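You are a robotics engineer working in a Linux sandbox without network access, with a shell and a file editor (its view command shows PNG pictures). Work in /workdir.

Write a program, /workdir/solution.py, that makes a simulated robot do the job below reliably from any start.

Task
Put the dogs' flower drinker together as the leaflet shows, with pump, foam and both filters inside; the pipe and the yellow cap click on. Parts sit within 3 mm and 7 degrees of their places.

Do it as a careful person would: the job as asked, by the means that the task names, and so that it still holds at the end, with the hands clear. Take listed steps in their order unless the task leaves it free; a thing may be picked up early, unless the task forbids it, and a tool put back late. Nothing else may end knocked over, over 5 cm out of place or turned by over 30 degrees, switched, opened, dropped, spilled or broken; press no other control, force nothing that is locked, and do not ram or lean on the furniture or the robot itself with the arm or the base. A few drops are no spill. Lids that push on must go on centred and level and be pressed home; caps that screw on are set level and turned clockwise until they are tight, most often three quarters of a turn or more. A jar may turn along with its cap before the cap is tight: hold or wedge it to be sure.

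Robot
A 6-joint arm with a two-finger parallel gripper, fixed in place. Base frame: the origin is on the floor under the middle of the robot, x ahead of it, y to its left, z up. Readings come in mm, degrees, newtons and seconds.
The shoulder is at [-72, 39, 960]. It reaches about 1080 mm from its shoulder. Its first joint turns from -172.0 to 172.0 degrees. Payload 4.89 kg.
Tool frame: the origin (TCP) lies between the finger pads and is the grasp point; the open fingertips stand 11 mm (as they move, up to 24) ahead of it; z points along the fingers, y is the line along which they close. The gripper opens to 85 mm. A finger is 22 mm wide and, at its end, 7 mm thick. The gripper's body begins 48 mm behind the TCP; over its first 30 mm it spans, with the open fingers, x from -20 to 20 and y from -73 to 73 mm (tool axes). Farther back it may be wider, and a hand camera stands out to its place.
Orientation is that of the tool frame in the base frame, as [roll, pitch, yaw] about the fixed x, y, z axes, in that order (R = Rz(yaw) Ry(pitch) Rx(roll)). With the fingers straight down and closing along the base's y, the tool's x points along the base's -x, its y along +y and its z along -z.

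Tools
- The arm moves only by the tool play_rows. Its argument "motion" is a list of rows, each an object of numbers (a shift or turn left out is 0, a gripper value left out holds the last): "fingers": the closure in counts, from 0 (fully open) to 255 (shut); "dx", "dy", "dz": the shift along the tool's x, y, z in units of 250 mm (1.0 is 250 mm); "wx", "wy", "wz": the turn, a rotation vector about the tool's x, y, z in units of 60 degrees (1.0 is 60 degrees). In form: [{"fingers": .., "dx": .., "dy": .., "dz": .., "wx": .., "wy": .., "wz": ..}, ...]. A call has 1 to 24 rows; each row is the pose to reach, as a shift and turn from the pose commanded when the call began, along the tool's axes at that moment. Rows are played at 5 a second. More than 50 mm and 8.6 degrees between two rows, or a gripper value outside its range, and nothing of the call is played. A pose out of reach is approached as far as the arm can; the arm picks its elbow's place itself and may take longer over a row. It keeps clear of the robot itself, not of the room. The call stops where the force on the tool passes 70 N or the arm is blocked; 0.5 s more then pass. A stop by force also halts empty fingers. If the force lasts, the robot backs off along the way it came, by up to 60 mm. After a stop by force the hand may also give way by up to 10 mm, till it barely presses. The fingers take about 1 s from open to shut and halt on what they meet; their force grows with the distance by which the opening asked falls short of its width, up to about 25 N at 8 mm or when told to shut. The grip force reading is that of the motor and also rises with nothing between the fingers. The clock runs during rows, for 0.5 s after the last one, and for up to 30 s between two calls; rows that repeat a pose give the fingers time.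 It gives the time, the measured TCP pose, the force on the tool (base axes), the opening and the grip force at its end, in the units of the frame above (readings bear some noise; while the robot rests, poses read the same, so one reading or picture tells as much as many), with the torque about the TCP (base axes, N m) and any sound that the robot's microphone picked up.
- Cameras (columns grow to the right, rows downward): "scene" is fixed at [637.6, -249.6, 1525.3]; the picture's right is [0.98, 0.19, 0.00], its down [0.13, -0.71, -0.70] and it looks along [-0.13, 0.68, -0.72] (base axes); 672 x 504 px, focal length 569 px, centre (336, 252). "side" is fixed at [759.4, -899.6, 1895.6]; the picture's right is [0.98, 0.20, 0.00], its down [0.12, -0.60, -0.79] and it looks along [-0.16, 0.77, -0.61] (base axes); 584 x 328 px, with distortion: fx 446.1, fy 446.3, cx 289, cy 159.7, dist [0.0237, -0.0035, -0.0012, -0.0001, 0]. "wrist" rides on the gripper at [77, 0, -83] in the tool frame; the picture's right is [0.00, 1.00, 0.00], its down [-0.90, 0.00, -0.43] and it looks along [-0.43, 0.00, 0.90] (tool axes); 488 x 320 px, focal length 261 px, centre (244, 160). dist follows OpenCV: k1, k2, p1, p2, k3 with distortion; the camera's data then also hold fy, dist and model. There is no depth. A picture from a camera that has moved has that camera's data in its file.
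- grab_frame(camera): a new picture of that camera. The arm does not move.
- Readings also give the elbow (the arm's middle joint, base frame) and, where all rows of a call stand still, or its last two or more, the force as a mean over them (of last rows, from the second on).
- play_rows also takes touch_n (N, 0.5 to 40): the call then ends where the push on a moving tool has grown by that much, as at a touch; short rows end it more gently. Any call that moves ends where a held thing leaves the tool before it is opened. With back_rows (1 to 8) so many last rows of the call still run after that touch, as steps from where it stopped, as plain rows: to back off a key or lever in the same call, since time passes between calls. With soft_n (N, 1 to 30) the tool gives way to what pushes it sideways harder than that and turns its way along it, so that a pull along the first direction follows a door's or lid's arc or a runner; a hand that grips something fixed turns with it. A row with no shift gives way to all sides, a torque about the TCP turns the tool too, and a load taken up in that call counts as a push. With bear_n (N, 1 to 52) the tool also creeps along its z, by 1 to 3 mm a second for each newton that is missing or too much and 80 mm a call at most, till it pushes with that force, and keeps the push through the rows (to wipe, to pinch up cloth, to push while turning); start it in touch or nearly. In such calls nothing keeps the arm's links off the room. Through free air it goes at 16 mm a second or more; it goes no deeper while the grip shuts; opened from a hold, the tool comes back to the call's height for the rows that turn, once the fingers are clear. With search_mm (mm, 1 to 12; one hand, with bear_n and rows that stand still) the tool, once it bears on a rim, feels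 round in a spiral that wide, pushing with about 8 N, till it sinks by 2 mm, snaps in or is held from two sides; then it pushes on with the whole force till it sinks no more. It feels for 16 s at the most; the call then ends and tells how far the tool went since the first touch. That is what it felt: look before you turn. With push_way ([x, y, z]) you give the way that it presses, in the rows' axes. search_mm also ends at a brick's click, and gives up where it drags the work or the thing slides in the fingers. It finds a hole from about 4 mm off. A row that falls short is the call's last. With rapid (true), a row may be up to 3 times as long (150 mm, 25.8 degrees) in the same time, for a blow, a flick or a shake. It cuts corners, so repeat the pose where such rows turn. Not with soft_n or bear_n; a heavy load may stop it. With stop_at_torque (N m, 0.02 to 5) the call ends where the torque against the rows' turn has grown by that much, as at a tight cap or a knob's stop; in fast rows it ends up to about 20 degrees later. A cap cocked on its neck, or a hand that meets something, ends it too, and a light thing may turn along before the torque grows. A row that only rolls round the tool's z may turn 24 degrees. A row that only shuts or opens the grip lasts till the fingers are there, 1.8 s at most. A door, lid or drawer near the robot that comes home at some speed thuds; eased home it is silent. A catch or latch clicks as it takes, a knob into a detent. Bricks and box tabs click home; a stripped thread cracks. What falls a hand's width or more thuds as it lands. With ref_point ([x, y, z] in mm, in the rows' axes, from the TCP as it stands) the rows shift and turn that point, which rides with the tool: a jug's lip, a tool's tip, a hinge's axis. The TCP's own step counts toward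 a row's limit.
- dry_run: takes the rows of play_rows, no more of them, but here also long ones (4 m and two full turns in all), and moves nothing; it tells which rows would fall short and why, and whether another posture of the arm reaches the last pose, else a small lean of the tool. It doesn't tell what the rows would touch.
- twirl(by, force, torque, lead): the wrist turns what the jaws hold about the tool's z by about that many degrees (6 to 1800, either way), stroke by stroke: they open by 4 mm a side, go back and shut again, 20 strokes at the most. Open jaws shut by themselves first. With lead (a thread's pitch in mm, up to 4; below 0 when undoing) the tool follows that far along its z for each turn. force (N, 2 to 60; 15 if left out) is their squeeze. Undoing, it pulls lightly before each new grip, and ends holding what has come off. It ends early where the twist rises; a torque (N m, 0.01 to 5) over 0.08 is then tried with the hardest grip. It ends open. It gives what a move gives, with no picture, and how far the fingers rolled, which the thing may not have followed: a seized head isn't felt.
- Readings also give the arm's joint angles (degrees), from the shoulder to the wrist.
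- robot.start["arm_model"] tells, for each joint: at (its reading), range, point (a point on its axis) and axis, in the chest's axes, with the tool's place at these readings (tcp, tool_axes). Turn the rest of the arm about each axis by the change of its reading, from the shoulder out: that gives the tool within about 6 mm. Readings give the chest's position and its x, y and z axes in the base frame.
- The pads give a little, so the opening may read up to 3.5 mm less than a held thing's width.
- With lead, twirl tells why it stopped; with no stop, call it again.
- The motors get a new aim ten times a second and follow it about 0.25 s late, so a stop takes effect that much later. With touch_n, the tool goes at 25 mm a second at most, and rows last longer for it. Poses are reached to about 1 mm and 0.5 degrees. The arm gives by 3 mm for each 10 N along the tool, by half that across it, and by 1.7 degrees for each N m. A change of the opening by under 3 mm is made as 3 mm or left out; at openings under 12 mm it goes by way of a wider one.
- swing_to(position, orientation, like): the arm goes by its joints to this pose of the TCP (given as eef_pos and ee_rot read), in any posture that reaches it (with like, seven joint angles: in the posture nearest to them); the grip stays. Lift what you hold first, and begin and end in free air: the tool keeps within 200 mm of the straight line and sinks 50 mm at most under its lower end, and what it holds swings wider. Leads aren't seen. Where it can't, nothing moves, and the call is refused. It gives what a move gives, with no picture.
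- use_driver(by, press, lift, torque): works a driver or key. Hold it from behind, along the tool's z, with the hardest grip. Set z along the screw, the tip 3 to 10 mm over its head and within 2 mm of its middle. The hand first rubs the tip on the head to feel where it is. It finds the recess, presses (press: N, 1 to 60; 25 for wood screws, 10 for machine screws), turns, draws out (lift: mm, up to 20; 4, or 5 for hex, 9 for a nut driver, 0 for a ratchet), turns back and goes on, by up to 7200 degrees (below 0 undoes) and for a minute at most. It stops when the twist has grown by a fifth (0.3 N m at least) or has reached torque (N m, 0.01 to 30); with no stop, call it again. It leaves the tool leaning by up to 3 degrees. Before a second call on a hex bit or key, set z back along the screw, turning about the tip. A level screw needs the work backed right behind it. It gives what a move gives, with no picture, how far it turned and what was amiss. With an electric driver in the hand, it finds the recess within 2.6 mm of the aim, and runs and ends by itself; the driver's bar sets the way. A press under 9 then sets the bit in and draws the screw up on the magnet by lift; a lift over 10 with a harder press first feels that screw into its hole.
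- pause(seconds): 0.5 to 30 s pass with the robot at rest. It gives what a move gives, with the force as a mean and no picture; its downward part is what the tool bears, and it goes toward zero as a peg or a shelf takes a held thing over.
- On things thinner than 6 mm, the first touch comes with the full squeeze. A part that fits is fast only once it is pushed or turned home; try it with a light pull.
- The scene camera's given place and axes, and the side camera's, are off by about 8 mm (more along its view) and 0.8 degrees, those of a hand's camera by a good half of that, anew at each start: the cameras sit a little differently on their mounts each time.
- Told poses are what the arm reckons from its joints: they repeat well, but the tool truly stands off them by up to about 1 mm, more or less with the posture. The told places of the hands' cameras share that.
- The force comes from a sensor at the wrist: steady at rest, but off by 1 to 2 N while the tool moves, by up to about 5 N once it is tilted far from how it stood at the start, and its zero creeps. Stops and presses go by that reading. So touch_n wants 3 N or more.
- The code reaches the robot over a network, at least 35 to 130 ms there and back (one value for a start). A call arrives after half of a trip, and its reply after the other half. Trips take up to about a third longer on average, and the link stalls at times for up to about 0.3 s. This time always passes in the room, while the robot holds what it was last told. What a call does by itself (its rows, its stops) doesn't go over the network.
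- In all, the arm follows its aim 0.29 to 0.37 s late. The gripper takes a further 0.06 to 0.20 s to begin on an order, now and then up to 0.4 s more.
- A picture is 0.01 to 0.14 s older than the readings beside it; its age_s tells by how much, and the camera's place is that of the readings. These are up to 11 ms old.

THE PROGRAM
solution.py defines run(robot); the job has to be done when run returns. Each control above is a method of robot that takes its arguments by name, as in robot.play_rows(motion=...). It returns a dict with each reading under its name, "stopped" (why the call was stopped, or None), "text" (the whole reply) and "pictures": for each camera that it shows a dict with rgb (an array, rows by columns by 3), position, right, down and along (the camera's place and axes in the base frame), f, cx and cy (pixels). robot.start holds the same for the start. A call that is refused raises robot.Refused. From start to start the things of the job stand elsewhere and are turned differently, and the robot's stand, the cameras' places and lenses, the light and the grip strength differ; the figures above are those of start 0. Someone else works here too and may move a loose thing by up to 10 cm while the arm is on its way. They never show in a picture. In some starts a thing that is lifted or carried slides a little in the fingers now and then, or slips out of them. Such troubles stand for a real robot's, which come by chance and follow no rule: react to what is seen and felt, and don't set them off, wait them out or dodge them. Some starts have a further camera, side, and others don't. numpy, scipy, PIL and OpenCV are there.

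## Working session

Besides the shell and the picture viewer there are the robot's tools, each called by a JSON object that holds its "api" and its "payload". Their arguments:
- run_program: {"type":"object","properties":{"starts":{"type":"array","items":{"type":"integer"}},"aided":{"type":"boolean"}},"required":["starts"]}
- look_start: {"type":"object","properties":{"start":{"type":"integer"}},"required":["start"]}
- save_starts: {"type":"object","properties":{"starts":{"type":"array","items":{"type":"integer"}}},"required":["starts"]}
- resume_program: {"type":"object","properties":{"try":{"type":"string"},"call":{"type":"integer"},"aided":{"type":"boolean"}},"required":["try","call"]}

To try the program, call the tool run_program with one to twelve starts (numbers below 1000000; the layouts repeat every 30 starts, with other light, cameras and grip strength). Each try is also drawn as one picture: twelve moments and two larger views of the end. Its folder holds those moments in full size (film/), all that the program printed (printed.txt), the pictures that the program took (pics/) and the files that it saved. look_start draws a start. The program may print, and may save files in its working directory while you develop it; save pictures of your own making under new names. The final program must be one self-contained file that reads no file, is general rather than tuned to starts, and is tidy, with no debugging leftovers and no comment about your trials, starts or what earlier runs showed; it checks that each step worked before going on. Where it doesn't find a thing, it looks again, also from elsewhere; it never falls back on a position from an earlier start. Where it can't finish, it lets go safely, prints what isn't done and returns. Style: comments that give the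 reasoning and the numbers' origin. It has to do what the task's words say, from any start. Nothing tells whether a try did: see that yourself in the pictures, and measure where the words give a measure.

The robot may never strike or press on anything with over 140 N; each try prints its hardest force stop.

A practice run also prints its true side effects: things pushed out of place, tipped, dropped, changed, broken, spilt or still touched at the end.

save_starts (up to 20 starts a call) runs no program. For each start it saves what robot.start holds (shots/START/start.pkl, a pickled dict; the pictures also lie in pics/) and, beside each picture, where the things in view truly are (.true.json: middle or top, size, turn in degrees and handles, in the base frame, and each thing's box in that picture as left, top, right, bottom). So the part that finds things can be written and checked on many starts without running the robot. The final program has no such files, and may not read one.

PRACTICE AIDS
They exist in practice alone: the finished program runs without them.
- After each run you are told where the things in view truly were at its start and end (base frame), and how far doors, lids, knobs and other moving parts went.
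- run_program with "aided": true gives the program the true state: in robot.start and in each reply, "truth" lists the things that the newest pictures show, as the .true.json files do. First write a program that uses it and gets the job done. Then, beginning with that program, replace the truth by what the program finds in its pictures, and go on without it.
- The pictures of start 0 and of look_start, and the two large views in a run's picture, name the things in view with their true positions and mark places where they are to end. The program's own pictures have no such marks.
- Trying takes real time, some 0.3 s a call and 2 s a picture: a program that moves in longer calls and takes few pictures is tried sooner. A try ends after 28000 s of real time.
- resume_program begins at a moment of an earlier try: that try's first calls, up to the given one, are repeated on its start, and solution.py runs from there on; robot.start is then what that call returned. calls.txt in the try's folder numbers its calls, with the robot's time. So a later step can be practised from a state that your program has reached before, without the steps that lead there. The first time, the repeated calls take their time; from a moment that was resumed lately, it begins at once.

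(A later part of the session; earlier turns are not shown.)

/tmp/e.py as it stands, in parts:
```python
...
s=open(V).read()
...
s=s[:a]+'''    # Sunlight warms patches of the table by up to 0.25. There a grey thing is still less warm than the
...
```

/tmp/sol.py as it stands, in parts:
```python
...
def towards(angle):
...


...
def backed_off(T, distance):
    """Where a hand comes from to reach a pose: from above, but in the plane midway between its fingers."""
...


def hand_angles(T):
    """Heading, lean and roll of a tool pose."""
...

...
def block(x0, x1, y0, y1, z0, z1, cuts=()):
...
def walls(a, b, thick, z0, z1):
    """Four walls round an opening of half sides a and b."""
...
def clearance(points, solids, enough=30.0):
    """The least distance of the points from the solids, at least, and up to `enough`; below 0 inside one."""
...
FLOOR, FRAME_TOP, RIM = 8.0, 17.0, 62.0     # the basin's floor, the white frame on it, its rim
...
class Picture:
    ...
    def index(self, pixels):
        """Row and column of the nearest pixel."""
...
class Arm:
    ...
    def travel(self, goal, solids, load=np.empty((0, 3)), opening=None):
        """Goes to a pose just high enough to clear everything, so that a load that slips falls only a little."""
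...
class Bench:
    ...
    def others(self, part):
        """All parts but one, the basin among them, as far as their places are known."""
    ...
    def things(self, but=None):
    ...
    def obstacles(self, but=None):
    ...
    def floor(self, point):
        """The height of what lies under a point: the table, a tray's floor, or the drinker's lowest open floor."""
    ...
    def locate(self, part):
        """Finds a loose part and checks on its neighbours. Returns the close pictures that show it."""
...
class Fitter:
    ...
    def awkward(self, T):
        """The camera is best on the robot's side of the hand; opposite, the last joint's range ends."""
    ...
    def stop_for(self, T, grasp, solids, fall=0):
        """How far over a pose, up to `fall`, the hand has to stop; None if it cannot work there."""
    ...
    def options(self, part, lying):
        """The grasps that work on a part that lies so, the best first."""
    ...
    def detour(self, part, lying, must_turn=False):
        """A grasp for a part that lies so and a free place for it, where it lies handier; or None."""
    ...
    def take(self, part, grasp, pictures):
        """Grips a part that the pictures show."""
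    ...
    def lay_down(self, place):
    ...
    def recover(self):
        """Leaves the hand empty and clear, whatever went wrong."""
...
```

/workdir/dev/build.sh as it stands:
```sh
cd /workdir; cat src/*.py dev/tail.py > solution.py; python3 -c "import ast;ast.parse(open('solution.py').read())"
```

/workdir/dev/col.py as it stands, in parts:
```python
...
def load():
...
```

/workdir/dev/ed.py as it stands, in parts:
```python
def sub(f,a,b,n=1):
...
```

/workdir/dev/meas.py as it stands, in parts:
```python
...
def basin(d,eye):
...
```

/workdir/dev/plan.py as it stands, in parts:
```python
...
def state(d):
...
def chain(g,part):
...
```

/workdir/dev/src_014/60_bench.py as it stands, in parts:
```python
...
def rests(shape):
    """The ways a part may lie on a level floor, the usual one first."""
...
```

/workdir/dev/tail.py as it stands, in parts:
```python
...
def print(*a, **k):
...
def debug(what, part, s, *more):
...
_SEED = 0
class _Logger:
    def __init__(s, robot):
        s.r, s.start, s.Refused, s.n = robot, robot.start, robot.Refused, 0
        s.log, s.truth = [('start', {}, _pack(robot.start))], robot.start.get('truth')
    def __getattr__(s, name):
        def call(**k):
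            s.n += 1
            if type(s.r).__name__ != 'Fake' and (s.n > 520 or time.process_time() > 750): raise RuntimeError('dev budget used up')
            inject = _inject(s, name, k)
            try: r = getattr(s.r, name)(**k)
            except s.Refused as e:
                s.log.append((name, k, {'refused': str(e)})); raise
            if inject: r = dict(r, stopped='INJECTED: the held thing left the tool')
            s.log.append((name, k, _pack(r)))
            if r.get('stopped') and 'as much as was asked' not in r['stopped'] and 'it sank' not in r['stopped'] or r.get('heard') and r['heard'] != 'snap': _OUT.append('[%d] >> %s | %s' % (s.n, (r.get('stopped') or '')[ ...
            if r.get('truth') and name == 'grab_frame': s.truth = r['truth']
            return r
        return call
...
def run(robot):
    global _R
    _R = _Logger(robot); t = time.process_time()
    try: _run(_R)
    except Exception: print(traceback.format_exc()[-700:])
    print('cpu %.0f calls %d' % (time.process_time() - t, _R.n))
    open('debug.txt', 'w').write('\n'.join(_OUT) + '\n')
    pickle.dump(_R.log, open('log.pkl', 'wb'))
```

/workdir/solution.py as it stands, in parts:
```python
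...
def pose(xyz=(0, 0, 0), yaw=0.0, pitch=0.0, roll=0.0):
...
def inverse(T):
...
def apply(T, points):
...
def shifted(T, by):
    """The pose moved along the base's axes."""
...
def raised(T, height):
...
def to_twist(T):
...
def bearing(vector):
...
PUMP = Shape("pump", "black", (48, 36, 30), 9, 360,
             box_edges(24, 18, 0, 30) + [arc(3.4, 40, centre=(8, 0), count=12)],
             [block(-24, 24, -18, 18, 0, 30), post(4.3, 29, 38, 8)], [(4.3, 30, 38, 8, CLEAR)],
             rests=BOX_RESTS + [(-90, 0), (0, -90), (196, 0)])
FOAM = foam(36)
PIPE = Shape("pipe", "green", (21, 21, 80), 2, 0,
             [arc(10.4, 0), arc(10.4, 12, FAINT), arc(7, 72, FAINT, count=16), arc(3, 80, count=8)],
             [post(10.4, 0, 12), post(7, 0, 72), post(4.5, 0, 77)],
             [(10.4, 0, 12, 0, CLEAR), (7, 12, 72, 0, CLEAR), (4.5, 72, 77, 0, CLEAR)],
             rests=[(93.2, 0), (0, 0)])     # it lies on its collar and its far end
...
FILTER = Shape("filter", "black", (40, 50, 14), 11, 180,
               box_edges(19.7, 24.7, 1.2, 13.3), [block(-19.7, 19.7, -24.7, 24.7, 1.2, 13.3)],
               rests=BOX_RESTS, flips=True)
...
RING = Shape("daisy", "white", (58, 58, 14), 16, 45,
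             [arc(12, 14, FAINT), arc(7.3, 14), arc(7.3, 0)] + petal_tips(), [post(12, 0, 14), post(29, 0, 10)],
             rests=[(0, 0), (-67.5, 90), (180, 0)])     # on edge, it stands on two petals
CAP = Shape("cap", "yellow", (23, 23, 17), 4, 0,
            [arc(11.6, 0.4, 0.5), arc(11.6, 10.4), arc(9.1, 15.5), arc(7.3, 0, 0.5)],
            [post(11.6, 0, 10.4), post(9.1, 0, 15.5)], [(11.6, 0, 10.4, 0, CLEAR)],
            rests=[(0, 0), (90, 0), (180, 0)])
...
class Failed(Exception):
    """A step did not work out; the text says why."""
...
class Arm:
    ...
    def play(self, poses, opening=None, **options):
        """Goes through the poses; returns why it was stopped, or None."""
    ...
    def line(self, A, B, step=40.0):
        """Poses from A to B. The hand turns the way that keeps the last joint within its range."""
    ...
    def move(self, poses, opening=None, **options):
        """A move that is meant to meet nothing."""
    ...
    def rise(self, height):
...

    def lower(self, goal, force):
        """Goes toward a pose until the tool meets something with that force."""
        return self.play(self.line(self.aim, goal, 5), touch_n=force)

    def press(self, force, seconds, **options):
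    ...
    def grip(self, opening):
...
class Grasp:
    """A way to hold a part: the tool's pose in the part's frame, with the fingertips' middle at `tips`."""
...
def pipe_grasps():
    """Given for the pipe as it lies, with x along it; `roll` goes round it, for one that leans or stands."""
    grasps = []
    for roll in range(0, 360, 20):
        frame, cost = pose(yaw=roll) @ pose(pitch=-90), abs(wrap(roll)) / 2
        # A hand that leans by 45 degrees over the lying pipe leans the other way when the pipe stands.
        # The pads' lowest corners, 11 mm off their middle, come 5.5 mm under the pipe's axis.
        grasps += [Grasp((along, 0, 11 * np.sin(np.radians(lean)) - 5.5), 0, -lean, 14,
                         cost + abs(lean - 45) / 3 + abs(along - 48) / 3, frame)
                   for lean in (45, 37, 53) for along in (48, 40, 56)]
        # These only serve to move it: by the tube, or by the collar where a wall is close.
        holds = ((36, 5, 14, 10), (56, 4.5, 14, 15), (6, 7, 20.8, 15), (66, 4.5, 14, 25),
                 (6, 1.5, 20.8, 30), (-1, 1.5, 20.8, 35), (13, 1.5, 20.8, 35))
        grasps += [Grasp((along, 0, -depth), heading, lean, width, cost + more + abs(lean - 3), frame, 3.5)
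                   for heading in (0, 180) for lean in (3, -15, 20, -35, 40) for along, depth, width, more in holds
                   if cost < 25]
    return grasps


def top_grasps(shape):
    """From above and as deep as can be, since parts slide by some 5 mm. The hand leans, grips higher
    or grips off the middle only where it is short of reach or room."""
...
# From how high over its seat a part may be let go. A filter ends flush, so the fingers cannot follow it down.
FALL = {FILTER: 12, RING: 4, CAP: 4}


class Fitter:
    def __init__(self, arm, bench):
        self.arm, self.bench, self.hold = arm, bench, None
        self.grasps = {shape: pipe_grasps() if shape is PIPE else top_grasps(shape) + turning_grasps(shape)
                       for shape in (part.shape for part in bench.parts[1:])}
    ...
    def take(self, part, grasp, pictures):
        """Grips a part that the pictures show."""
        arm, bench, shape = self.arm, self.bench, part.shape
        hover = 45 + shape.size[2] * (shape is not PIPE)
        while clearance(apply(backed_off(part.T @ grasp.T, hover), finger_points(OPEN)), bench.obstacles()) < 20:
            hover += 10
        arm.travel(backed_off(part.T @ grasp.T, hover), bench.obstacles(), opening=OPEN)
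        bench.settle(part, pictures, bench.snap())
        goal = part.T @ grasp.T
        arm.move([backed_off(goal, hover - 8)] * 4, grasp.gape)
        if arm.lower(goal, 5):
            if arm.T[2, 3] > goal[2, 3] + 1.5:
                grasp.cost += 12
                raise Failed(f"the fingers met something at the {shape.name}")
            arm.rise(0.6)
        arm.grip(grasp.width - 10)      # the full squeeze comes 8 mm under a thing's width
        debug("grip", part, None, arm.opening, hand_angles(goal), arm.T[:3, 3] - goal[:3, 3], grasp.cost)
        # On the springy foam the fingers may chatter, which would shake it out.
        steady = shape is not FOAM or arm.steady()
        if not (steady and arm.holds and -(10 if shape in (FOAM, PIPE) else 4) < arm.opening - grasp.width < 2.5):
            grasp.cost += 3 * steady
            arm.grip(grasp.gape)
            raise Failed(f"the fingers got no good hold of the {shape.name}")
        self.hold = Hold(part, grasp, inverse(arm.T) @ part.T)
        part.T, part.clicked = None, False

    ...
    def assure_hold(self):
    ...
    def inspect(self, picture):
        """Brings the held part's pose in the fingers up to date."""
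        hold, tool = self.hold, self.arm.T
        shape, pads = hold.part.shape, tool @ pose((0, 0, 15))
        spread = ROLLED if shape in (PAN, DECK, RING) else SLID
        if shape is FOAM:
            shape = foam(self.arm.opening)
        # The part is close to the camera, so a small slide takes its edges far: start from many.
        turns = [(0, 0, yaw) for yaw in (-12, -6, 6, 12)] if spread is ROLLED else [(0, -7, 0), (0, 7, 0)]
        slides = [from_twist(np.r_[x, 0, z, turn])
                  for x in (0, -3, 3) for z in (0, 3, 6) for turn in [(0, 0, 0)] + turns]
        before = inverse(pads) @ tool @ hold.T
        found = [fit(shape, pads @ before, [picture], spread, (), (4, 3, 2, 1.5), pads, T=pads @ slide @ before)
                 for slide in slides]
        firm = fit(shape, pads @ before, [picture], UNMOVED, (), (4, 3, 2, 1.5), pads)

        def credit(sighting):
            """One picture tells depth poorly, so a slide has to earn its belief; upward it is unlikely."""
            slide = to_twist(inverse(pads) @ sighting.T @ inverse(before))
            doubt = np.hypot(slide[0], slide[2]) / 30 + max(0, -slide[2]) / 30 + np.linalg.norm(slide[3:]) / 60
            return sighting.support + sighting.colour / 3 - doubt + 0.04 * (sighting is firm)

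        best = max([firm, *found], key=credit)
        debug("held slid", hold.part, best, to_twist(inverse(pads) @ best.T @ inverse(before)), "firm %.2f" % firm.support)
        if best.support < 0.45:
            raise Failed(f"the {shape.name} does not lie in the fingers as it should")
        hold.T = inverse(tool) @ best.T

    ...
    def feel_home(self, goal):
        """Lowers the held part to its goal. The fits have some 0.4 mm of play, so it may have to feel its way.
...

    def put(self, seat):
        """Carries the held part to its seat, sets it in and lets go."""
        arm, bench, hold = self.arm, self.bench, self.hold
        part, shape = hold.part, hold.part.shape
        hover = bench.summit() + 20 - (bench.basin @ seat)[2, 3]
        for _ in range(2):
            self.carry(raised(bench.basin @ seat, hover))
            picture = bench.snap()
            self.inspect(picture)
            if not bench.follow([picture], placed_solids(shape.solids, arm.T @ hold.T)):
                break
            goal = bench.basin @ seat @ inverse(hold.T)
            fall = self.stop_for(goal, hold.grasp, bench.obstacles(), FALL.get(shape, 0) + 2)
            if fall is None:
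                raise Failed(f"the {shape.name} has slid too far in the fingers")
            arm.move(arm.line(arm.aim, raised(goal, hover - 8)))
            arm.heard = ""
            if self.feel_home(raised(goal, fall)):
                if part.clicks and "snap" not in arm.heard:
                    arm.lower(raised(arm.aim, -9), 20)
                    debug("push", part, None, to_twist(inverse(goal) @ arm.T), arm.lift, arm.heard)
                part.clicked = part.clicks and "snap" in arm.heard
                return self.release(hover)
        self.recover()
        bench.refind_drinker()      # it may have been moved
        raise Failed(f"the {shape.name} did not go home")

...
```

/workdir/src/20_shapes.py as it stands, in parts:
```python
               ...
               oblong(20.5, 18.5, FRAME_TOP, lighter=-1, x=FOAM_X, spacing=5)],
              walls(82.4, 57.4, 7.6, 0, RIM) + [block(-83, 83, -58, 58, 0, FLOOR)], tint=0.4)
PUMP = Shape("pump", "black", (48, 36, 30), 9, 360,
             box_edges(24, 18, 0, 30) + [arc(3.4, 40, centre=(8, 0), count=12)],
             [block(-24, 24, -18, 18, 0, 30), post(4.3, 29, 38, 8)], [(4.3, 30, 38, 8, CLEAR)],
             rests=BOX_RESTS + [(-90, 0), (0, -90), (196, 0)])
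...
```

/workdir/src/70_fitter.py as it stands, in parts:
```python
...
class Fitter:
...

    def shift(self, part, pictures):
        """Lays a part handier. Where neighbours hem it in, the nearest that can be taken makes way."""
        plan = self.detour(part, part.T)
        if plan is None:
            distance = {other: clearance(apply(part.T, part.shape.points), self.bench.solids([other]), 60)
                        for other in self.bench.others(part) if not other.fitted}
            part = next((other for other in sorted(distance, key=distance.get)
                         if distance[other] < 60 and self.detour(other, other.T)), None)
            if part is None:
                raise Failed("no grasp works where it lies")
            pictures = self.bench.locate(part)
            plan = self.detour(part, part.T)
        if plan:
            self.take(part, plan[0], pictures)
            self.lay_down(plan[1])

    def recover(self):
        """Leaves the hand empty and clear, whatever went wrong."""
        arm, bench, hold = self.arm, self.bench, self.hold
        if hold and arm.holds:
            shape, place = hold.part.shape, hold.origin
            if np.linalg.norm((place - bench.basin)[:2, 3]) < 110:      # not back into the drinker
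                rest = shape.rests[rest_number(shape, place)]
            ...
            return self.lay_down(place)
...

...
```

```bash
cd /workdir; export OMP_NUM_THREADS=1; cat dev/ed.py; cp -r src dev/src_034; grep -h "held slid" runs/0[2-9]*/debug.txt | awk '{print $4,$6,$7}' | sed 's/ [sc]/ /g' | sort -k1,1 -k3,3n | awk '{if(n[$1]++<4) printf "%s%s/%s ", (n[$1]==1?"\n"$1" ":""),$2,$3}'; echo; head -5 runs/034_start68/calls.txt; sed -n 84,90p runs/034_start68/calls.txt | cut -c1-150
```

```text
def sub(f,a,b,n=1):
    s=open(f).read(); assert s.count(a)>=1,(f,a); open(f,'w').write(s.replace(a,b) if n==0 else s.replace(a,b,n))
S,V,A,B,F='src/20_shapes.py','src/30_vision.py','src/50_arm.py','src/60_bench.py','src/70_fitter.py'

cap 0.86/0.81 0.91/0.86 0.84/0.92 0.90/0.94 
daisy 0.89/0.87 0.97/0.87 0.92/0.89 0.90/0.94 
deck 0.83/1.39 0.86/1.39 0.73/1.40 0.84/1.40 
filter 0.86/0.63 0.90/0.83 0.91/1.12 0.83/1.33 
foam 0.85/1.04 0.94/1.11 0.73/1.12 0.92/1.12 
pan 0.97/0.99 0.95/1.03 0.96/1.04 0.98/1.07 
pipe 0.44/0.44 0.93/0.73 0.86/0.79 0.92/0.80 
pump 0.78/0.88 0.83/1.03 0.84/1.03 0.83/1.04 
1 0.4 s grab_frame
2 13.3 s play_rows
3 13.4 s grab_frame
4 22.2 s play_rows
5 22.4 s grab_frame
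84 213.9 s play_rows
85 216.2 s play_rows
86 216.4 s grab_frame
87 217.7 s play_rows
88 220.0 s play_rows
89 237.4 s play_rows
90 238.5 s play_rows
```

```bash
cd /workdir; export OMP_NUM_THREADS=1; python3 - <<'E'
import sys; sys.path[:0]=['dev']
from ed import *
sub(A,'''    def lower(self, goal, force):
        """Goes toward a pose until the tool meets something with that force."""
        return self.play(self.line(self.aim, goal, 5), touch_n=force)
''','''    def lower(self, goal, force, step=5.0):
        """Goes toward a pose until the tool meets something with that force."""
        return self.play(self.line(self.aim, goal, step), touch_n=force)
''')
sub(F,'''                   if cost < 25]
    return grasps
''','''                   if cost < 25]
        # Where it lies along a high wall, the collar can still be pinched end to end, over the tube.
        grasps += [Grasp((6, aside, 6.5), heading, lean, 12, 80 + abs(aside) + abs(lean), frame, 3.5)
                   for heading in (90, 270) for lean in (0, 10, -10) for aside in (0, 4, -4) if roll == 0]
    return grasps
''')
sub(F,'''        if arm.lower(goal, 5):
            if arm.T[2, 3] > goal[2, 3] + 1.5:
''','''        touched = arm.lower(goal, 5)
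        if touched and 1.5 < arm.T[2, 3] - goal[2, 3] < 6:      # a finger's back may rest on a tray's rim
            arm.grip(grasp.width + 3)
            touched = arm.lower(goal, 5, 2.5)
        if touched:
            if arm.T[2, 3] > goal[2, 3] + 1.5:
''')
sub(F,'''    def put(self, seat):
''','''    def hop_home(self, goal):
        """Lowers the pipe onto the pump's outlet. Dragged, it would tip in the fingers, so it hops until it sinks."""
        arm, axes = self.arm, pose(yaw=bearing(goal[:3, 2]))
        missed_at = goal[2, 3] + OUTLET
        for number, hop in enumerate(HOPS):
            over = shifted(goal, apply(axes, hop))
            if number:
                arm.move([raised(T, missed_at + 3 - T[2, 3]) for T in (arm.aim, over, over)])
            touched = arm.lower(raised(over, -7), 6, 2.5 if number else 5)
            debug("down", self.hold.part, None, to_twist(inverse(goal) @ arm.T), arm.lift, arm.heard, bool(touched))
            self.assure_hold()
            if arm.T[2, 3] < missed_at - 5:
                return bool(touched) or "snap" in arm.heard
            missed_at = arm.T[2, 3]
        return False

    def put(self, seat):
''')
sub(F,'''            if self.feel_home(raised(goal, fall)):''','''            if (self.hop_home if shape is PIPE else self.feel_home)(raised(goal, fall)):''')
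sub(F,'''FALL = {FILTER: 12, RING: 4, CAP: 4}
''','''FALL = {FILTER: 12, RING: 4, CAP: 4}
# The pump's outlet is 10 mm high and its chamfer catches the pipe from 1.3 mm off. The camera tells the
# pipe's place to 5 mm along its view and to 2.5 mm across: this is a honeycomb of hops over that oval.
OUTLET = 10.0
HOPS = sorted(((1.5 * (i + j % 2 / 2), 1.3 * j, 0) for i in range(-4, 4) for j in range(-2, 3)),
              key=lambda hop: np.hypot(hop[0], 2 * hop[1]))[:23]
''')
sub(F,'''        if best.support < 0.45:
            raise Failed(f"the {shape.name} does not lie''','''        if best.support < 0.45 or best.colour < 0.5:
            raise Failed(f"the {shape.name} does not lie''')
t='dev/tail.py'
sub(t,'''class _Logger:
    def __init__(s, robot):
''','''_RESUME = None
_STOP = None
class _Hybrid:
    def __init__(s, robot, d, n):
        s.r, s.Refused, s.L, s.i, s.n = robot, robot.Refused, pickle.load(open('/workdir/runs/%s/log.pkl' % d, 'rb')), 0, n
        s.start = s.unpack(s.L[0][2])
    def unpack(s, r):
        r = dict(r)
        if r.get('pictures'): r['pictures'] = {k: dict(v, rgb=cv2.imdecode(v['rgb'], 1)) for k, v in r['pictures'].items()}
        return r
    def __getattr__(s, name):
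        def call(**k):
            s.i += 1
            if s.i > s.n: return getattr(s.r, name)(**k)
            assert s.L[s.i][0] == name, s.i
            return s.unpack(s.L[s.i][2])
        return call
class _Logger:
    def __init__(s, robot):
''')
sub(t,'''    _R = _Logger(robot); t =''','''    if _RESUME: robot = _Hybrid(robot, *_RESUME)
    _R = _Logger(robot); t =''')
E
cat > dev/x_hop.py <<'E'

_RESUME = ('034_start68', 87)
_hop = Fitter.hop_home
def _hoptest(self, goal):
    arm = self.arm; rng = np.random.default_rng(1); global HOPS
    low = arm.lower
    def lower(g, f, step=5.0):      # stop short of the click
        g = raised(g, goal[2, 3] + 2.5 - g[2, 3]); low(g, f, step); return True
    arm.lower = lower
    n = _R.n; ok = _hop(self, goal); print('real', ok, (_R.n - n + 1) // 2, arm.T[:3, 3] - goal[:3, 3])
    true = shifted(goal, (arm.T - goal)[:3, 3] * (1, 1, 0)); axes = pose(yaw=bearing(goal[:3, 2]))
    for e in ((2, 0), (-3, 1), (0, -2), (4.5, 0), (-4.5, -1), (1.5, 1.5), (-2.2, -0.6), (0.75, 1.3)):
        arm.rise(14); g = shifted(true, apply(axes, (*e, 0))); arm.move([raised(g, 24)] * 2)
        n = _R.n; t0 = _R.log[-1][2]['time_s']; ok = _hop(self, g); print(e, ok, (_R.n - n + 1) // 2, arm.T[:3, 3] - true[:3, 3], round(_R.log[-1][2]['time_s'] - t0))
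    arm.lower = low
    return True
Fitter.hop_home = _hoptest
_inst = Fitter.install
def _install(self, part):
    _inst(self, part)
    if part.shape is PIPE: raise Failed('stop')
Fitter.install = _install
E
sh dev/build.sh; cat dev/x_hop.py >> solution.py; python3 -c "
import numpy as np
H=sorted(((1.5 * (i + j % 2 / 2), 1.3 * j, 0) for i in range(-4, 4) for j in range(-2, 3)), key=lambda hop: np.hypot(hop[0], 2 * hop[1]))
print([(round(h[0],2),round(h[1],1),round(np.hypot(h[0],2*h[1]),1)) for h in H[:30]])"
```

```text
[(0.0, 0.0, np.float64(0.0)), (-1.5, 0.0, np.float64(1.5)), (1.5, 0.0, np.float64(1.5)), (-0.75, -1.3, np.float64(2.7)), (-0.75, 1.3, np.float64(2.7)), (0.75, -1.3, np.float64(2.7)), (0.75, 1.3, np.float64(2.7)), (-3.0, 0.0, np.float64(3.0)), (3.0, 0.0, np.float64(3.0)), (-2.25, -1.3, np.float64(3.4)), (-2.25, 1.3, np.float64(3.4)), (2.25, -1.3, np.float64(3.4)), (2.25, 1.3, np.float64(3.4)), (-4.5, 0.0, np.float64(4.5)), (4.5, 0.0, np.float64(4.5)), (-3.75, -1.3, np.float64(4.6)), (-3.75, 1.3, np.float64(4.6)), (3.75, -1.3, np.float64(4.6)), (3.75, 1.3, np.float64(4.6)), (0.0, -2.6, np.float64(5.2)), (0.0, 2.6, np.float64(5.2)), (-1.5, -2.6, np.float64(5.4)), (-1.5, 2.6, np.float64(5.4)), (1.5, -2.6, np.float64(5.4)), (1.5, 2.6, np.float64(5.4)), (-5.25, -1.3, np.float64(5.9)), (-5.25, 1.3, np.float64(5.9)), (5.25, -1.3, np.float64(5.9)), (5.25, 1.3, np.float64(5.9)), (-6.0, 0.0, np.float64(6.0))]
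```

{"api": "resume_program", "payload": {"try": "034_start68", "call": 87, "aided": true}}

```text
start 68: the program ran to its end; ended at 476 s after 155 calls; force stops 0; side effects: none; picture: runs/035_start68/film.png
truly, at the start (base frame, mm): drinker basin middle [567.0, 489.0, 771.0], turned -170.0 degrees; drinker pump middle [295.0, 683.0, 764.0], turned 85.0 degrees; filter foam middle [315.0, 596.0, 759.0], turned 46.0 degrees; filter pan middle [410.0, 779.0, 760.0], turned 145.0 degrees; charcoal filter middle [703.0, 303.0, 751.0], turned 169.0 degrees; charcoal filter middle [663.0, 227.0, 751.0], turned 64.0 degrees; drinking deck middle [824.0, 350.0, 755.0], turned -43.0 degrees; daisy ring middle [786.0, 212.0, 751.0], turned -26.0 degrees; riser pipe middle [429.0, 584.0, 753.0], turned -141.0 degrees; spout cap middle [637.0, 333.0, 752.0], turned -131.0 degrees
truly, at the end (base frame, mm): drinker basin middle [567.0, 489.0, 771.0], turned -170.0 degrees; drinker pump middle [574.0, 490.0, 768.0], turned -170.0 degrees; filter foam middle [624.0, 499.0, 763.0], turned 10.0 degrees; filter pan middle [410.0, 779.0, 760.0], turned 145.0 degrees; charcoal filter middle [703.0, 303.0, 751.0], turned 169.0 degrees; charcoal filter middle [663.0, 227.0, 751.0], turned 64.0 degrees; drinking deck middle [824.0, 350.0, 755.0], turned -43.0 degrees; daisy ring middle [786.0, 212.0, 751.0], turned -26.0 degrees; riser pipe middle [566.0, 489.0, 818.0], turned -164.0 degrees; spout cap middle [637.0, 333.0, 752.0], turned -131.0 degrees; drinker leaflet middle [799.0, 725.0, 873.0], turned -49.0 degrees; drinker parts tray middle [772.0, 296.0, 746.0], turned -43.0 degrees; drinker parts tray middle [378.0, 708.0, 748.0],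 turned -34.0 degrees
[104] real True 9 [2.9 1.9 2.6]
[107] (2, 0) True 1 [1.  1.1 2.5] 2
[126] (-3, 1) True 9 [-0.7  1.   1.9] 25
[141] (0, -2) True 7 [0.3 0.  2.5] 20
[158] (4.5, 0) True 8 [1.6 0.8 3. ] 23
[189] (-4.5, -1) True 15 [ 1.  -1.   2.9] 43
[198] (1.5, 1.5) True 4 [0.9 1.1 2.2] 11
[217] (-2.2, -0.6) True 9 [1.  0.1 2.9] 25
[226] (0.75, 1.3) True 4 [-0.5  0.1  2.3] 11
[242] Giving up: stop. Not fitted: pan, filter, filter, deck, daisy, cap.
[242] cpu 52 calls 242
```

```bash
cd /workdir; export OMP_NUM_THREADS=1; cat > dev/x_pinch.py <<'E'

_RESUME = ('034_start68', 115)
_hop = Fitter.hop_home
Fitter.hop_home = lambda self, goal: (Fitter.feel_home if _R.n < 100 else _hop)(self, goal)
_inst = Fitter.install
def _install(self, part):
    _inst(self, part)
    if part.shape is PIPE: raise Failed('stop')
Fitter.install = _install
E
sh dev/build.sh; cat dev/x_pinch.py >> solution.py
```

```text
(no output)
```

{"api": "resume_program", "payload": {"try": "034_start68", "call": 115, "aided": true}}

```text
start 68: the program ran to its end; ended at 412 s after 31 calls; force stops 0; side effects: none; picture: runs/036_start68/film.png
truly, at the start (base frame, mm): drinker basin middle [567.0, 489.0, 771.0], turned -170.0 degrees; drinker pump middle [295.0, 683.0, 764.0], turned 85.0 degrees; filter foam middle [315.0, 596.0, 759.0], turned 46.0 degrees; filter pan middle [410.0, 779.0, 760.0], turned 145.0 degrees; charcoal filter middle [703.0, 303.0, 751.0], turned 169.0 degrees; charcoal filter middle [663.0, 227.0, 751.0], turned 64.0 degrees; drinking deck middle [824.0, 350.0, 755.0], turned -43.0 degrees; daisy ring middle [786.0, 212.0, 751.0], turned -26.0 degrees; riser pipe middle [429.0, 584.0, 753.0], turned -141.0 degrees; spout cap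 middle [637.0, 333.0, 752.0], turned -131.0 degrees
truly, at the end (base frame, mm): drinker basin middle [567.0, 489.0, 771.0], turned -170.0 degrees; drinker pump middle [574.0, 491.0, 768.0], turned -170.0 degrees; filter foam middle [624.0, 499.0, 763.0], turned 10.0 degrees; filter pan middle [410.0, 779.0, 760.0], turned 145.0 degrees; charcoal filter middle [703.0, 303.0, 751.0], turned 169.0 degrees; charcoal filter middle [663.0, 227.0, 751.0], turned 64.0 degrees; drinking deck middle [824.0, 350.0, 755.0], turned -43.0 degrees; daisy ring middle [786.0, 212.0, 751.0], turned -26.0 degrees; riser pipe middle [567.0, 489.0, 818.0], turned -73.0 degrees; spout cap middle [637.0, 333.0, 752.0], turned -131.0 degrees; drinker leaflet middle [799.0, 725.0, 873.0], turned -49.0 degrees; drinker parts tray middle [772.0, 296.0, 746.0], turned -43.0 degrees; drinker parts tray middle [378.0, 708.0, 748.0], turned -34.0 degrees
[109] Trying again: the pipe does not sit right.
[146] Giving up: stop. Not fitted: pan, filter, filter, deck, daisy, cap.
[146] cpu 58 calls 146
```

```bash
cd /workdir; export OMP_NUM_THREADS=1; tail -22 runs/036_start68/debug.txt | cut -c1-170; cat dev/plan.py; cat > dev/x_narrow.py <<'E'

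_RESUME = ('034_start58', 64)
_inst = Fitter.install
def _install(self, part):
    _inst(self, part)
    if part.shape is PIPE: raise Failed('stop')
Fitter.install = _install
E
sh dev/build.sh; cat dev/x_narrow.py >> solution.py
```

```text
[99] down pipe [-1.4 -3.7 -3.8  2.3 -0.3  2.1] 2.6  True
[102] down pipe [ 0.3 -5.8 -4.4  2.5 -0.3  2.3] 2.7  True
[103] push pipe [ 1.6 -5.5 -4.7  2.4 -1.4  2.3] 19.3 
[109] follow basin m0.78 s0.78 c1.94 v0.75 at [565.8 488.7 770.3] err [-1.2 -0.3 -0.7] tilt 0/0 [-0.7  0.1 -0.   0.   0.   0. ]
[109] seated pipe m0.00 s0.27 c0.00 v0.87 at [568.8 490.5 814.8] err [24.8 47.5 58.8] tilt 93/1 [-4.3 -1.5 -2.5 -0.4  1.4 -0. ]
[109] !! Trying again: the pipe does not sit right.
[111] close pipe
[113] examine above pipe m0.87 s0.88 c1.18 v1.00 at [542.5 442.8 758.6] err [-1.5 -0.2  2.6] tilt 93/90
[115] examine pipe m0.77 s0.81 c1.12 v1.00 at [542.5 442.8 758.4] err [-1.5 -0.2  2.4] tilt 93/91
[117] settle pipe m0.45 s0.87 c1.10 v0.38 at [543.2 443.2 756. ] err [-0.8  0.2  0. ] tilt 93/93 free 0.79 [ 0.5 -0.  -0.  -0.  -1.3  0.3] True
[120] grip pipe 11.6 [110.4  -0.3  -3.2] [-0.3 -0.3  1.2] 80
[128] close pipe m0.94 s0.94 c1.32 v1.00 at [400.  638.6 754.2] err [-1.   0.6  2.2] tilt 93/92
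[130] settle pipe m0.83 s0.83 c1.29 v1.00 at [399.3 638.5 752. ] err [-1.7  0.5  0. ] tilt 93/93 free 0.83 [-0.9 -0.  -0.1 -0.  -1.9  0.1] True
[133] grip pipe 13.9 [172.3 -48.2   0.1] [ 0.   0.4 -0.3] 0.0
[137] held slid pipe m0.64 s0.70 c1.04 v0.68 at [565.5 487.5 859.5] err [-1.5 -0.5  0.5] tilt 1/0 [ 1.9 -0.   0.1  0.   0.1 -0. ] firm 0.70
[137] follow basin m0.70 s0.84 c1.76 v0.62 at [565.4 488.7 770.3] err [-1.6 -0.3 -0.7] tilt 0/0 [ 0.4 -0.   0.  -0.   0.  -0. ]
[139] down pipe [-1.9 -0.2 -1.7  0.   0.1 -0.1] 2.8  True
[140] push pipe [-0.6  0.3 -0.8  0.1 -0.7 -0.1] 17.8 snap
[146] follow basin m0.78 s0.78 c1.92 v0.78 at [565.8 488.8 770.3] err [-1.2 -0.2 -0.7] tilt 0/0 [-0.3 -0.1 -0.  -0.   0.   0. ]
[146] seated pipe m0.73 s0.73 c1.30 v1.00 at [565.3 489.2 817.8] err [-1.7  0.2 -0.2] tilt 0/0 [ 0.6 -0.5  0.5  0.  -0.4 -0. ]
[146] !! Giving up: stop. Not fitted: pan, filter, filter, deck, daisy, cap.
[146] !! cpu 58 calls 146
"""planner-only test: python3 dev/plan.py RUN SEED N"""
import sys; sys.path[:0]=['dev']
from rp import *
import time,io,contextlib,os
def state(d):
    L=getlog(d); grabs=[i for i,e in enumerate(L) if e[0]=='grab_frame' and e[1]['camera']=='wrist']
    with contextlib.redirect_stdout(io.StringIO()): return replay(d,stop=grabs[8],quiet=True)
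def chain(g,part):
    f=g['fitter']; out=''; b=g['bench']
    for _ in range(6):
        if f.direct(part,part.T): return out+'OK'
        plan=f.detour(part,part.T)
        if plan is None: return out+'NONE'
        part.T=g['normal'](part.shape,plan[1]); out+='>%d '%g['rest_number'](part.shape,part.T)
    return out+'LOOP'
if __name__=='__main__':
  rng=np.random.default_rng(int(sys.argv[1]))
  for d in sys.argv[2:]:
    g=state(d); b=g['bench']
    for part in b.parts[1:]:
        sh=part.shape; home=part.T
        for k,rest in list(enumerate(sh.rests))[1:]:
            for _ in range(200):
                c=rng.uniform()*home[:3,3]+0; u=rng.uniform(); c=u*home[:3,3]+(1-u)*b.basin[:3,3]+np.r_[rng.normal(0,25,2),0]
                c[2]=b.floor(c); T=g['pose'](c,rng.uniform(0,360))@rest
                if g['clearance'](g['apply'](T,sh.points),b.things(part)+b.rims)>3 and c[2]<b.table+5: break
            else: continue
            part.T=T; t=time.time(); r=chain(g,part); print(d,sh.name,k,r,'%.0fs'%(time.time()-t),'basin %.0f'%g['clearance'](g['apply'](T,sh.points),b.solids([b.parts[0]]),200),flush=True)
        part.T=None; part.fitted=True
```

{"api": "resume_program", "payload": {"try": "034_start58", "call": 64, "aided": true}}

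```text
start 58: the program ran to its end; ended at 211 s after 17 calls; force stops 0; side effects: none; picture: runs/037_start58/film.png
truly, at the start (base frame, mm): drinker basin middle [746.0, 381.0, 771.0], turned 38.0 degrees; drinker pump middle [364.0, 565.0, 764.0], turned 31.0 degrees; filter foam middle [450.0, 530.0, 759.0], turned -54.0 degrees; filter pan middle [513.0, 626.0, 760.0], turned -45.0 degrees; charcoal filter middle [749.0, 186.0, 751.0], turned -46.0 degrees; charcoal filter middle [816.0, 158.0, 751.0], turned 115.0 degrees; drinking deck middle [941.0, 239.0, 755.0], turned -46.0 degrees; daisy ring middle [907.0, 102.0, 751.0], turned -46.0 degrees; riser pipe middle [624.0, 508.0, 749.0], turned -135.0 degrees; spout cap middle [805.0, 281.0, 752.0], turned 42.0 degrees; drinker parts tray middle [470.0, 583.0, 748.0], turned -45.0 degrees; teal t-shirt middle [274.0, 835.0, 786.0], its own corners (two of the hem, then the upper outer ends) [[313.0, 734.0, 742.0], [304.0, 770.0, 741.0], [371.0, 794.0, 770.0], [360.0, 784.0, 744.0]], the middle of its top edge [248.0, 891.0, 819.0], 13% lying open
truly, at the end (base frame, mm): drinker basin middle [746.0, 381.0, 771.0], turned 38.0 degrees; drinker pump middle [740.0, 375.0, 768.0], turned 38.0 degrees; filter foam middle [701.0, 345.0, 763.0], turned -142.0 degrees; filter pan middle [513.0, 626.0, 760.0], turned -45.0 degrees; charcoal filter middle [749.0, 186.0, 751.0], turned -46.0 degrees; charcoal filter middle [816.0, 158.0, 751.0], turned 115.0 degrees; drinking deck middle [941.0, 239.0, 755.0], turned -46.0 degrees; daisy ring middle [907.0, 102.0, 751.0], turned -46.0 degrees; riser pipe middle [746.0, 380.0, 818.0], turned -161.0 degrees; spout cap middle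 [805.0, 281.0, 752.0], turned 42.0 degrees; drinker leaflet middle [946.0, 566.0, 873.0], turned -46.0 degrees; drinker parts tray middle [887.0, 187.0, 746.0], turned -46.0 degrees; drinker parts tray middle [470.0, 583.0, 748.0], turned -45.0 degrees
[81] Giving up: stop. Not fitted: pan, filter, filter, deck, daisy, cap.
[81] cpu 32 calls 81
```

```bash
cd /workdir; export OMP_NUM_THREADS=1; cat > dev/plan2.py <<'E'
"""planner-only test near the basin's walls: python3 dev/plan2.py SEED RUN..."""
import sys; sys.path[:0]=['dev']
from plan import *
rng=np.random.default_rng(int(sys.argv[1]))
for d in sys.argv[2:]:
    g=state(d); b=g['bench']; ap=g['apply']
    frame=g['placed_solids']([g['block'](-82.2,20.8,-22.3,22.3,0,17)],b.basin)
    for part in b.parts[1:]:
        sh=part.shape
        if sh.name not in('pan','deck'):
          for inside in (True,False):
            if inside and sh.name not in('foam','pump','pipe'): continue
            out=[]
            for k in [0,0,0]+list(range(len(sh.rests))):
                if sh.name=='pipe': k=0
                for _ in range(3000):
                    xy=rng.uniform(-1,1,2)*((82,57) if inside else (130,110))
                    if not inside and (abs(xy)<(90,65)).all(): continue
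                    c=ap(b.basin,(*xy,0)); c[2]=b.floor(c); T=g['pose'](c,rng.uniform(0,360))@sh.rests[k]
                    cl=g['clearance'](ap(T,sh.points)*(1,1,0)+(0,0,c[2]+3),b.things(part)+b.rims+frame)
                    if 0<cl<(3.1 if inside else 6): break
                else: continue
                part.T=g['normal'](sh,T); t=time.time(); r=chain(g,part); out.append('%d:%s(%.0f)'%(k,r,time.time()-t)+('' if r.endswith('OK') else '@%d,%d/%d'%(*xy,g['wrap'](g['bearing']((np.linalg.inv(b.basin)@T)[:3,1]),180))))
            print(d,sh.name,'in ' if inside else 'out',' | '.join(out),flush=True)
        part.T=None; part.fitted=True
E
(timeout 560 python3 dev/plan2.py 1 034_start68 034_start61 > /tmp/p1 2>&1 &  timeout 560 python3 dev/plan2.py 2 034_start58 034_start59 > /tmp/p2 2>&1; wait); cat /tmp/p1 /tmp/p2
```

```text
034_start68 foam in  0:OK(0) | 0:>0 OK(1) | 0:OK(0) | 0:>0 OK(1) | 1:>1 >0 OK(2) | 2:>2 >1 >0 OK(4)
034_start68 foam out 0:OK(0) | 0:OK(0) | 0:>0 OK(1) | 0:OK(0) | 1:>1 >0 OK(2) | 2:>0 OK(1)
034_start68 pump in  0:OK(0) | 0:NONE(1)@52,-29/8 | 0:OK(0) | 0:OK(0) | 1:>1 OK(2) | 2:>2 >0 OK(4) | 3:>0 OK(1) | 4:>4 >1 OK(7) | 5:>3 >0 OK(3)
034_start68 pump out 0:OK(0) | 0:>0 OK(1) | 0:OK(0) | 0:OK(0) | 1:OK(0) | 2:>2 >0 OK(5) | 3:>3 >0 OK(4) | 4:>4 >1 OK(8) | 5:>3 >0 OK(3)
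034_start68 pipe in  0:>0 OK(1) | 0:>0 OK(1) | 0:NONE(1)@39,9/-20 | 0:>0 OK(1) | 0:>0 OK(1)
034_start68 pipe out 0:>0 OK(1) | 0:>0 OK(1) | 0:>0 OK(1) | 0:NONE(1)@-15,-94/-59 | 0:>0 OK(1)
034_start68 filter out 0:OK(0) | 0:OK(0) | 0:OK(0) | 0:OK(0) | 1:>1 OK(8) | 2:OK(0)
034_start68 filter out 0:OK(0) | 0:OK(0) | 0:OK(0) | 0:OK(1) | 1:>1 OK(2) | 2:>2 OK(2)
034_start68 daisy out 0:OK(0) | 0:OK(0) | 0:OK(0) | 0:OK(0) | 1:>1 OK(1) | 2:NONE(1)@40,96/74
034_start68 cap out 0:OK(1) | 0:OK(1) | 0:OK(0) | 0:OK(0) | 1:NONE(0)@107,66/17 | 2:>2 >1 OK(2)
034_start61 foam in  0:NONE(1)@47,-20/-1 | 0:NONE(1)@53,20/80 | 0:NONE(1)@50,24/79 | 0:NONE(1)@53,-27/-62 | 1:>1 >0 OK(4) | 2:>2 >0 OK(2)
034_start61 foam out 0:OK(0) | 0:>0 OK(1) | 0:>0 OK(1) | 0:>0 OK(1) | 1:>1 >0 OK(4) | 2:>2 >1 >0 OK(5)
034_start61 pump in  0:>0 OK(1) | 0:>0 OK(1) | 0:OK(1) | 0:NONE(1)@52,26/75 | 1:>1 OK(2) | 2:>2 >0 OK(3) | 3:>3 >0 OK(3) | 4:NONE(1)@65,28/-81 | 5:>5 >1 OK(4)
034_start61 pump out 0:OK(0) | 0:>0 OK(1) | 0:OK(0) | 0:OK(0) | 1:>1 OK(2) | 2:>0 OK(1) | 3:>3 >0 OK(7) | 4:>0 OK(1) | 5:>3 >3 >0 OK(8)
034_start61 pipe in  0:NONE(1)@39,-56/52 | 0:>0 OK(1) | 0:NONE(1)@24,-39/79 | 0:>0 OK(1) | 0:>0 OK(1)
034_start61 pipe out 0:NONE(1)@25,91/65 | 0:>0 OK(0) | 0:>0 OK(1) | 0:>0 OK(1) | 0:>0 OK(1)
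034_start61 filter out 0:OK(0) | 0:OK(0) | 0:OK(0) | 0:OK(0) | 1:>1 OK(2) | 2:NONE(1)@-100,73/-81
034_start61 filter out 0:OK(0) | 0:OK(0) | 0:OK(0) | 0:OK(0) | 1:>1 OK(3) | 2:>1 OK(1)
034_start61 daisy out 0:OK(0) | 0:OK(0) | 0:OK(0) | 0:OK(0) | 1:NONE(0)@78,-97/74 | 2:NONE(1)@-120,-46/-83
034_start61 cap out 0:OK(0) | 0:OK(0) | 0:OK(0) | 0:OK(1) | 1:NONE(1)@-50,-82/52 | 2:NONE(1)@-62,-78/-83
034_start58 foam in  0:>0 OK(1) | 0:OK(0) | 0:>0 OK(1) | 0:OK(0) | 1:>1 >0 OK(2) | 2:>2 >0 OK(2)
034_start58 foam out 0:OK(0) | 0:OK(0) | 0:OK(0) | 0:OK(0) | 1:>0 OK(1) | 2:>2 >1 >0 OK(4)
034_start58 pump in  0:>0 OK(1) | 0:OK(0) | 0:OK(0) | 0:>0 OK(1) | 1:>1 OK(2) | 2:NONE(1)@47,-23/-51 | 3:>3 >0 OK(3) | 4:>4 >0 OK(3) | 5:>5 >2 >0 OK(6)
034_start58 pump out 0:OK(0) | 0:OK(0) | 0:>0 OK(1) | 0:OK(0) | 1:NONE(1)@118,59/62 | 2:>1 OK(1) | 3:>0 OK(1) | 4:>1 OK(2) | 5:>2 >0 OK(2)
034_start58 pipe in  0:NONE(1)@76,-54/-49 | 0:>0 OK(1) | 0:>0 OK(1) | 0:NONE(1)@61,-5/-6 | 0:>0 OK(1)
034_start58 pipe out 0:>0 OK(1) | 0:>0 OK(1) | 0:OK(0) | 0:>0 OK(1) | 0:>0 OK(1)
034_start58 filter out 0:OK(0) | 0:OK(0) | 0:OK(0) | 0:OK(0) | 1:NONE(1)@99,-68/27 | 2:NONE(1)@113,-37/-51
034_start58 filter out 0:OK(0) | 0:NONE(2)@119,32/72 | 0:OK(1) | 0:OK(0) | 1:>1 OK(2) | 2:OK(0)
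034_start58 daisy out 0:OK(0) | 0:OK(0) | 0:OK(0) | 0:OK(0) | 1:NONE(1)@103,45/82 | 2:NONE(1)@19,99/-47
034_start58 cap out 0:OK(0) | 0:OK(0) | 0:OK(0) | 0:OK(0) | 1:NONE(1)@103,-49/17 | 2:NONE(1)@-76,-82/-63
034_start59 foam in  0:OK(0) | 0:OK(0) | 0:NONE(1)@41,21/-78 | 0:OK(0) | 1:>0 OK(1) | 2:>2 >1 >0 OK(6)
034_start59 foam out 0:OK(0) | 0:OK(0) | 0:>0 OK(1) | 0:OK(0) | 1:>1 >0 OK(2) | 2:>2 >1 >1 >0 OK(7)
034_start59 pump in  0:OK(0) | 0:OK(0) | 0:NONE(1)@55,25/18 | 0:OK(0) | 1:>0 OK(1) | 2:NONE(1)@50,-31/-79 | 3:>3 OK(2) | 4:>4 >0 OK(3) | 5:>5 >2 >1 OK(7)
034_start59 pump out 0:>0 OK(1) | 0:>0 OK(1) | 0:OK(0) | 0:OK(0) | 1:OK(0) | 2:>2 >1 >0 OK(4) | 3:>0 OK(1) | 4:>1 >0 OK(2) | 5:>1 OK(1)
034_start59 pipe in  0:>0 OK(1) | 0:NONE(1)@6,-3/-18 | 0:>0 OK(1) | 0:>0 OK(1) | 0:>0 OK(1)
034_start59 pipe out 0:>0 OK(1) | 0:>0 OK(1) | 0:OK(0) | 0:>0 OK(1) | 0:>0 OK(1)
034_start59 filter out 0:OK(0) | 0:OK(0) | 0:OK(0) | 0:OK(0) | 1:>1 OK(2) | 2:>2 OK(2)
034_start59 filter out 0:OK(0) | 0:OK(0) | 0:OK(0) | 0:OK(0) | 1:>1 OK(2) | 2:>1 OK(1)
034_start59 daisy out 0:OK(0) | 0:OK(0) | 0:OK(0) | 0:OK(0) | 1:NONE(0)@50,-97/86 | 2:>2 >1 OK(2)
034_start59 cap out 0:OK(0) | 0:OK(0) | 0:NONE(1)@103,-46/-14 | 0:OK(0) | 1:OK(0) | 2:NONE(1)@-101,-17/1
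```

```bash
cd /workdir; export OMP_NUM_THREADS=1; python3 - <<'E'
import sys; sys.path[:0]=['dev']
from ed import *
sub(S,'''              walls(82.4, 57.4, 7.6, 0, RIM) + [block(-83, 83, -58, 58, 0, FLOOR)], tint=0.4)
''','''              walls(82.4, 57.4, 7.6, 0, RIM) + [block(-83, 83, -58, 58, 0, FLOOR)]
              + [block(-82, 20.8, y, y + 3.8, 0, FRAME_TOP) for y in (-22.3, 18.5)]
              + [block(x, x + 4.3, -20, 20, 0, FRAME_TOP) for x in (-82.5, -37, 16.5)], tint=0.4)
''')
a=open(F).read(); i=a.index('    def shift(self, part, pictures):'); j=a.index('    def recover(self):')
new='''    def drag(self, part):
        """Draws a part that no grasp fits out into the open, with the shut fingers on its top."""
        arm, solids, points = self.arm, self.bench.obstacles(part), apply(part.T, part.shape.points)
        top = np.r_[apply(part.T, part.shape.middle)[:2], points[:, 2].max()]
        pokes = [Grasp(top, heading, lean, 0, abs(lean), play=0)
                 for heading in range(0, 360, 15) for lean in (0, 10, -10, 20, -20)]
        pokes.sort(key=lambda poke: poke.cost + self.awkward(poke.T))
        ways = [length * towards(angle) for length in (25, 15) for angle in range(0, 360, 30)]
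        # The outline is lifted for these tests, so that the floor does not count as a wall.
        ways = (way for way in sorted(ways, key=lambda way: -clearance(points + way + (0, 0, 25), solids))
                if clearance(points + way + (0, 0, 3), solids) > 0 and any(self.options(part, shifted(part.T, way))))
        for way, poke in ((way, poke) for way in ways for poke in pokes):
            if all(self.stop_for(T, poke, solids) is not None for T in (poke.T, shifted(poke.T, way))):
                debug("drag", part, None, way, hand_angles(poke.T))
                arm.travel(backed_off(poke.T, 25), self.bench.obstacles(), opening=0)
                arm.lower(backed_off(poke.T, -12), 3, 2.5)
                pressed = raised(arm.aim, -1.5)     # the arm's give makes that some 4 N
                arm.play([pressed] + arm.line(pressed, shifted(pressed, way), 4), touch_n=15)
                part.T = shifted(part.T, way)
                return arm.rise(30)
        raise Failed(f"no grasp works where the {part.shape.name} lies")

    def shift(self, part, pictures):
        """Lays a part handier. Where loose neighbours hem it in, the nearest that can be taken makes way."""
        plan = self.detour(part, part.T)
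        if plan is None:
            distance = {other: clearance(apply(part.T, part.shape.points), self.bench.solids([other]), 60)
                        for other in self.bench.others(part)}
            near = itertools.takewhile(lambda p: distance[p] < 60 and not p.fitted, sorted(distance, key=distance.get))
            neighbour = next((other for other in near if self.detour(other, other.T)), None)
            if neighbour is None:
                return self.drag(part)
            part, pictures = neighbour, self.bench.locate(neighbour)
            plan = self.detour(part, part.T)
        if plan:
            self.take(part, plan[0], pictures)
            self.lay_down(plan[1])

'''
open(F,'w').write(a[:i]+new+a[j:])
sub('dev/plan.py','''        if plan is None: return out+'NONE'
''','''        if plan is None:
            arm=f.arm; old=arm.travel,arm.lower,arm.play,arm.rise
            arm.travel=arm.lower=arm.play=arm.rise=lambda *a,**k:None
            try: f.drag(part); out+='D '; continue
            except g['Failed']: return out+'NONE'
            finally: arm.travel,arm.lower,arm.play,arm.rise=old
''')
E
(timeout 570 python3 dev/plan2.py 1 034_start68 034_start61 > /tmp/p1 2>&1 &  timeout 570 python3 dev/plan2.py 2 034_start58 034_start59 > /tmp/p2 2>&1; wait); cat /tmp/p1 /tmp/p2 | python3 -c "
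import sys
for l in sys.stdin:
    h=l.split()[:3]; k=[x for x in l.split('|') if 'D' in x or 'NONE' in x or 'LOOP' in x]
    if k or 'OK' not in l: print(*h,'|'.join(k).strip() or l)"; wc -l /tmp/p1 /tmp/p2
```

```text
034_start68 pump in 0:D OK(2)
034_start68 pipe in 0:D >0 OK(2)
034_start68 pipe out 0:D >0 OK(2)
034_start68 daisy out 2:D >2 >1 OK(2)
034_start68 cap out 1:D OK(1)
034_start61 foam in 034_start61 foam in  0:D OK(2) | 0:D OK(1) | 0:D OK(1) | 0:D OK(1)
034_start61 pump in 0:D OK(1) | 4:D >4 >0 OK(6)
034_start61 pipe in 034_start61 pipe in  0:NONE(3)@39,-56/52 | 0:NONE(1)@24,-39/79
034_start61 pipe out 034_start61 pipe out 0:D >0 OK(1)
034_start61 filter out 2:D >2 OK(5)
034_start61 daisy out 1:D OK(1) | 2:NONE(3)@15,-97/-72
034_start61 cap out 1:NONE(3)@19,-77/-56
034_start58 pump in 2:NONE(1)@47,-23/12
034_start58 pump out 1:D >1 OK(3)
034_start58 pipe in 034_start58 pipe in  0:NONE(3)@76,-54/-49 | 0:D >0 OK(3)
034_start58 filter out 1:NONE(3)@99,-68/27 | 2:NONE(5)@113,-37/12
034_start58 filter out 0:NONE(14)@119,32/72
034_start58 daisy out 1:NONE(4)@103,45/82 | 2:NONE(3)@19,99/-47
034_start58 cap out 1:NONE(4)@103,-49/17 | 2:D >2 >1 OK(4)
034_start59 foam in 0:D OK(1)
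034_start59 pump in 0:D OK(1) | 2:D >2 >1 >0 OK(6)
034_start59 pipe in 0:NONE(4)@6,-3/-18
034_start59 daisy out 1:D OK(1)
034_start59 cap out 0:D OK(2) | 2:NONE(3)@-101,-17/1
  20 /tmp/p1
  20 /tmp/p2
  40 total
```

```bash
cd /workdir; export OMP_NUM_THREADS=1; python3 - <<'E'
import sys; sys.path[:0]=['dev']
from ed import *
sub(F,'''        ways = [length * towards(angle) for length in (25, 15) for angle in range(0, 360, 30)]
''','''        ways = [length * self.bench.basin[:3, :3] @ towards(a) for length in (25, 15) for a in range(0, 360, 30)]
''')
E
cat > dev/x_drag.py <<'E'

_inst = Fitter.install
def _push(self, part, way):
    arm = self.arm; points = apply(part.T, part.shape.points); solids = self.bench.obstacles(part)
    top = np.r_[apply(part.T, part.shape.middle)[:2], points[:, 2].max()]
    pokes = sorted([Grasp(top, h, l, 0, abs(l), play=0) for h in range(0, 360, 15) for l in (0, 10, -10, 20, -20)], key=lambda p: p.cost + self.awkward(p.T))
    poke = next((p for p in pokes if all(self.stop_for(T, p, solids) is not None for T in (p.T, shifted(p.T, way)))), None)
    if poke is None: return print('no poke')
    arm.travel(backed_off(poke.T, 25), self.bench.obstacles(), opening=0)
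    arm.lower(backed_off(poke.T, -12), 3, 2.5)
    pressed = raised(arm.aim, -1.5)
    arm.play([pressed] + arm.line(pressed, shifted(pressed, way), 4), touch_n=15)
    part.T = shifted(part.T, way); arm.rise(30)
    self.bench.locate(part); print('pushed', part.shape.name, 'to', apply(inverse(self.bench.basin) @ part.T, part.shape.middle))
def _install(self, part):
    b = self.bench
    spec = {FOAM: ((45, 0), 0, (14, 36)), PUMP: ((50, 0), 90, (11, -31)), CAP: ((0, 105), 0, (0, -27)), RING: ((0, -118), 0, (0, 22))}.get(part.shape)
    if spec:
        try:
            pics = b.locate(part); c = apply(b.basin, (*spec[0], 0)); c[2] = b.floor(c)
            places = [pose(c, bearing(b.basin[:3, 0]) + spec[1] + k) @ part.shape.rests[0] for k in (0, 180)]
            g, T = next(((g, T) for g in self.options(part, part.T) for T in places if self.stop_for(T @ g.T, g, b.obstacles(part), 2) is not None), (None, None))
            if g:
                self.take(part, g, pics); self.lay_down(T); b.locate(part)
                _push(self, part, b.basin[:3, :3] @ (*spec[2], 0))
            else: print('cannot set up', part.shape.name)
        except Failed as e: print('setup failed', e); self.recover()
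    _inst(self, part)
Fitter.install = _install
E
sh dev/build.sh; cat dev/x_drag.py >> solution.py
```

```text
(no output)
```

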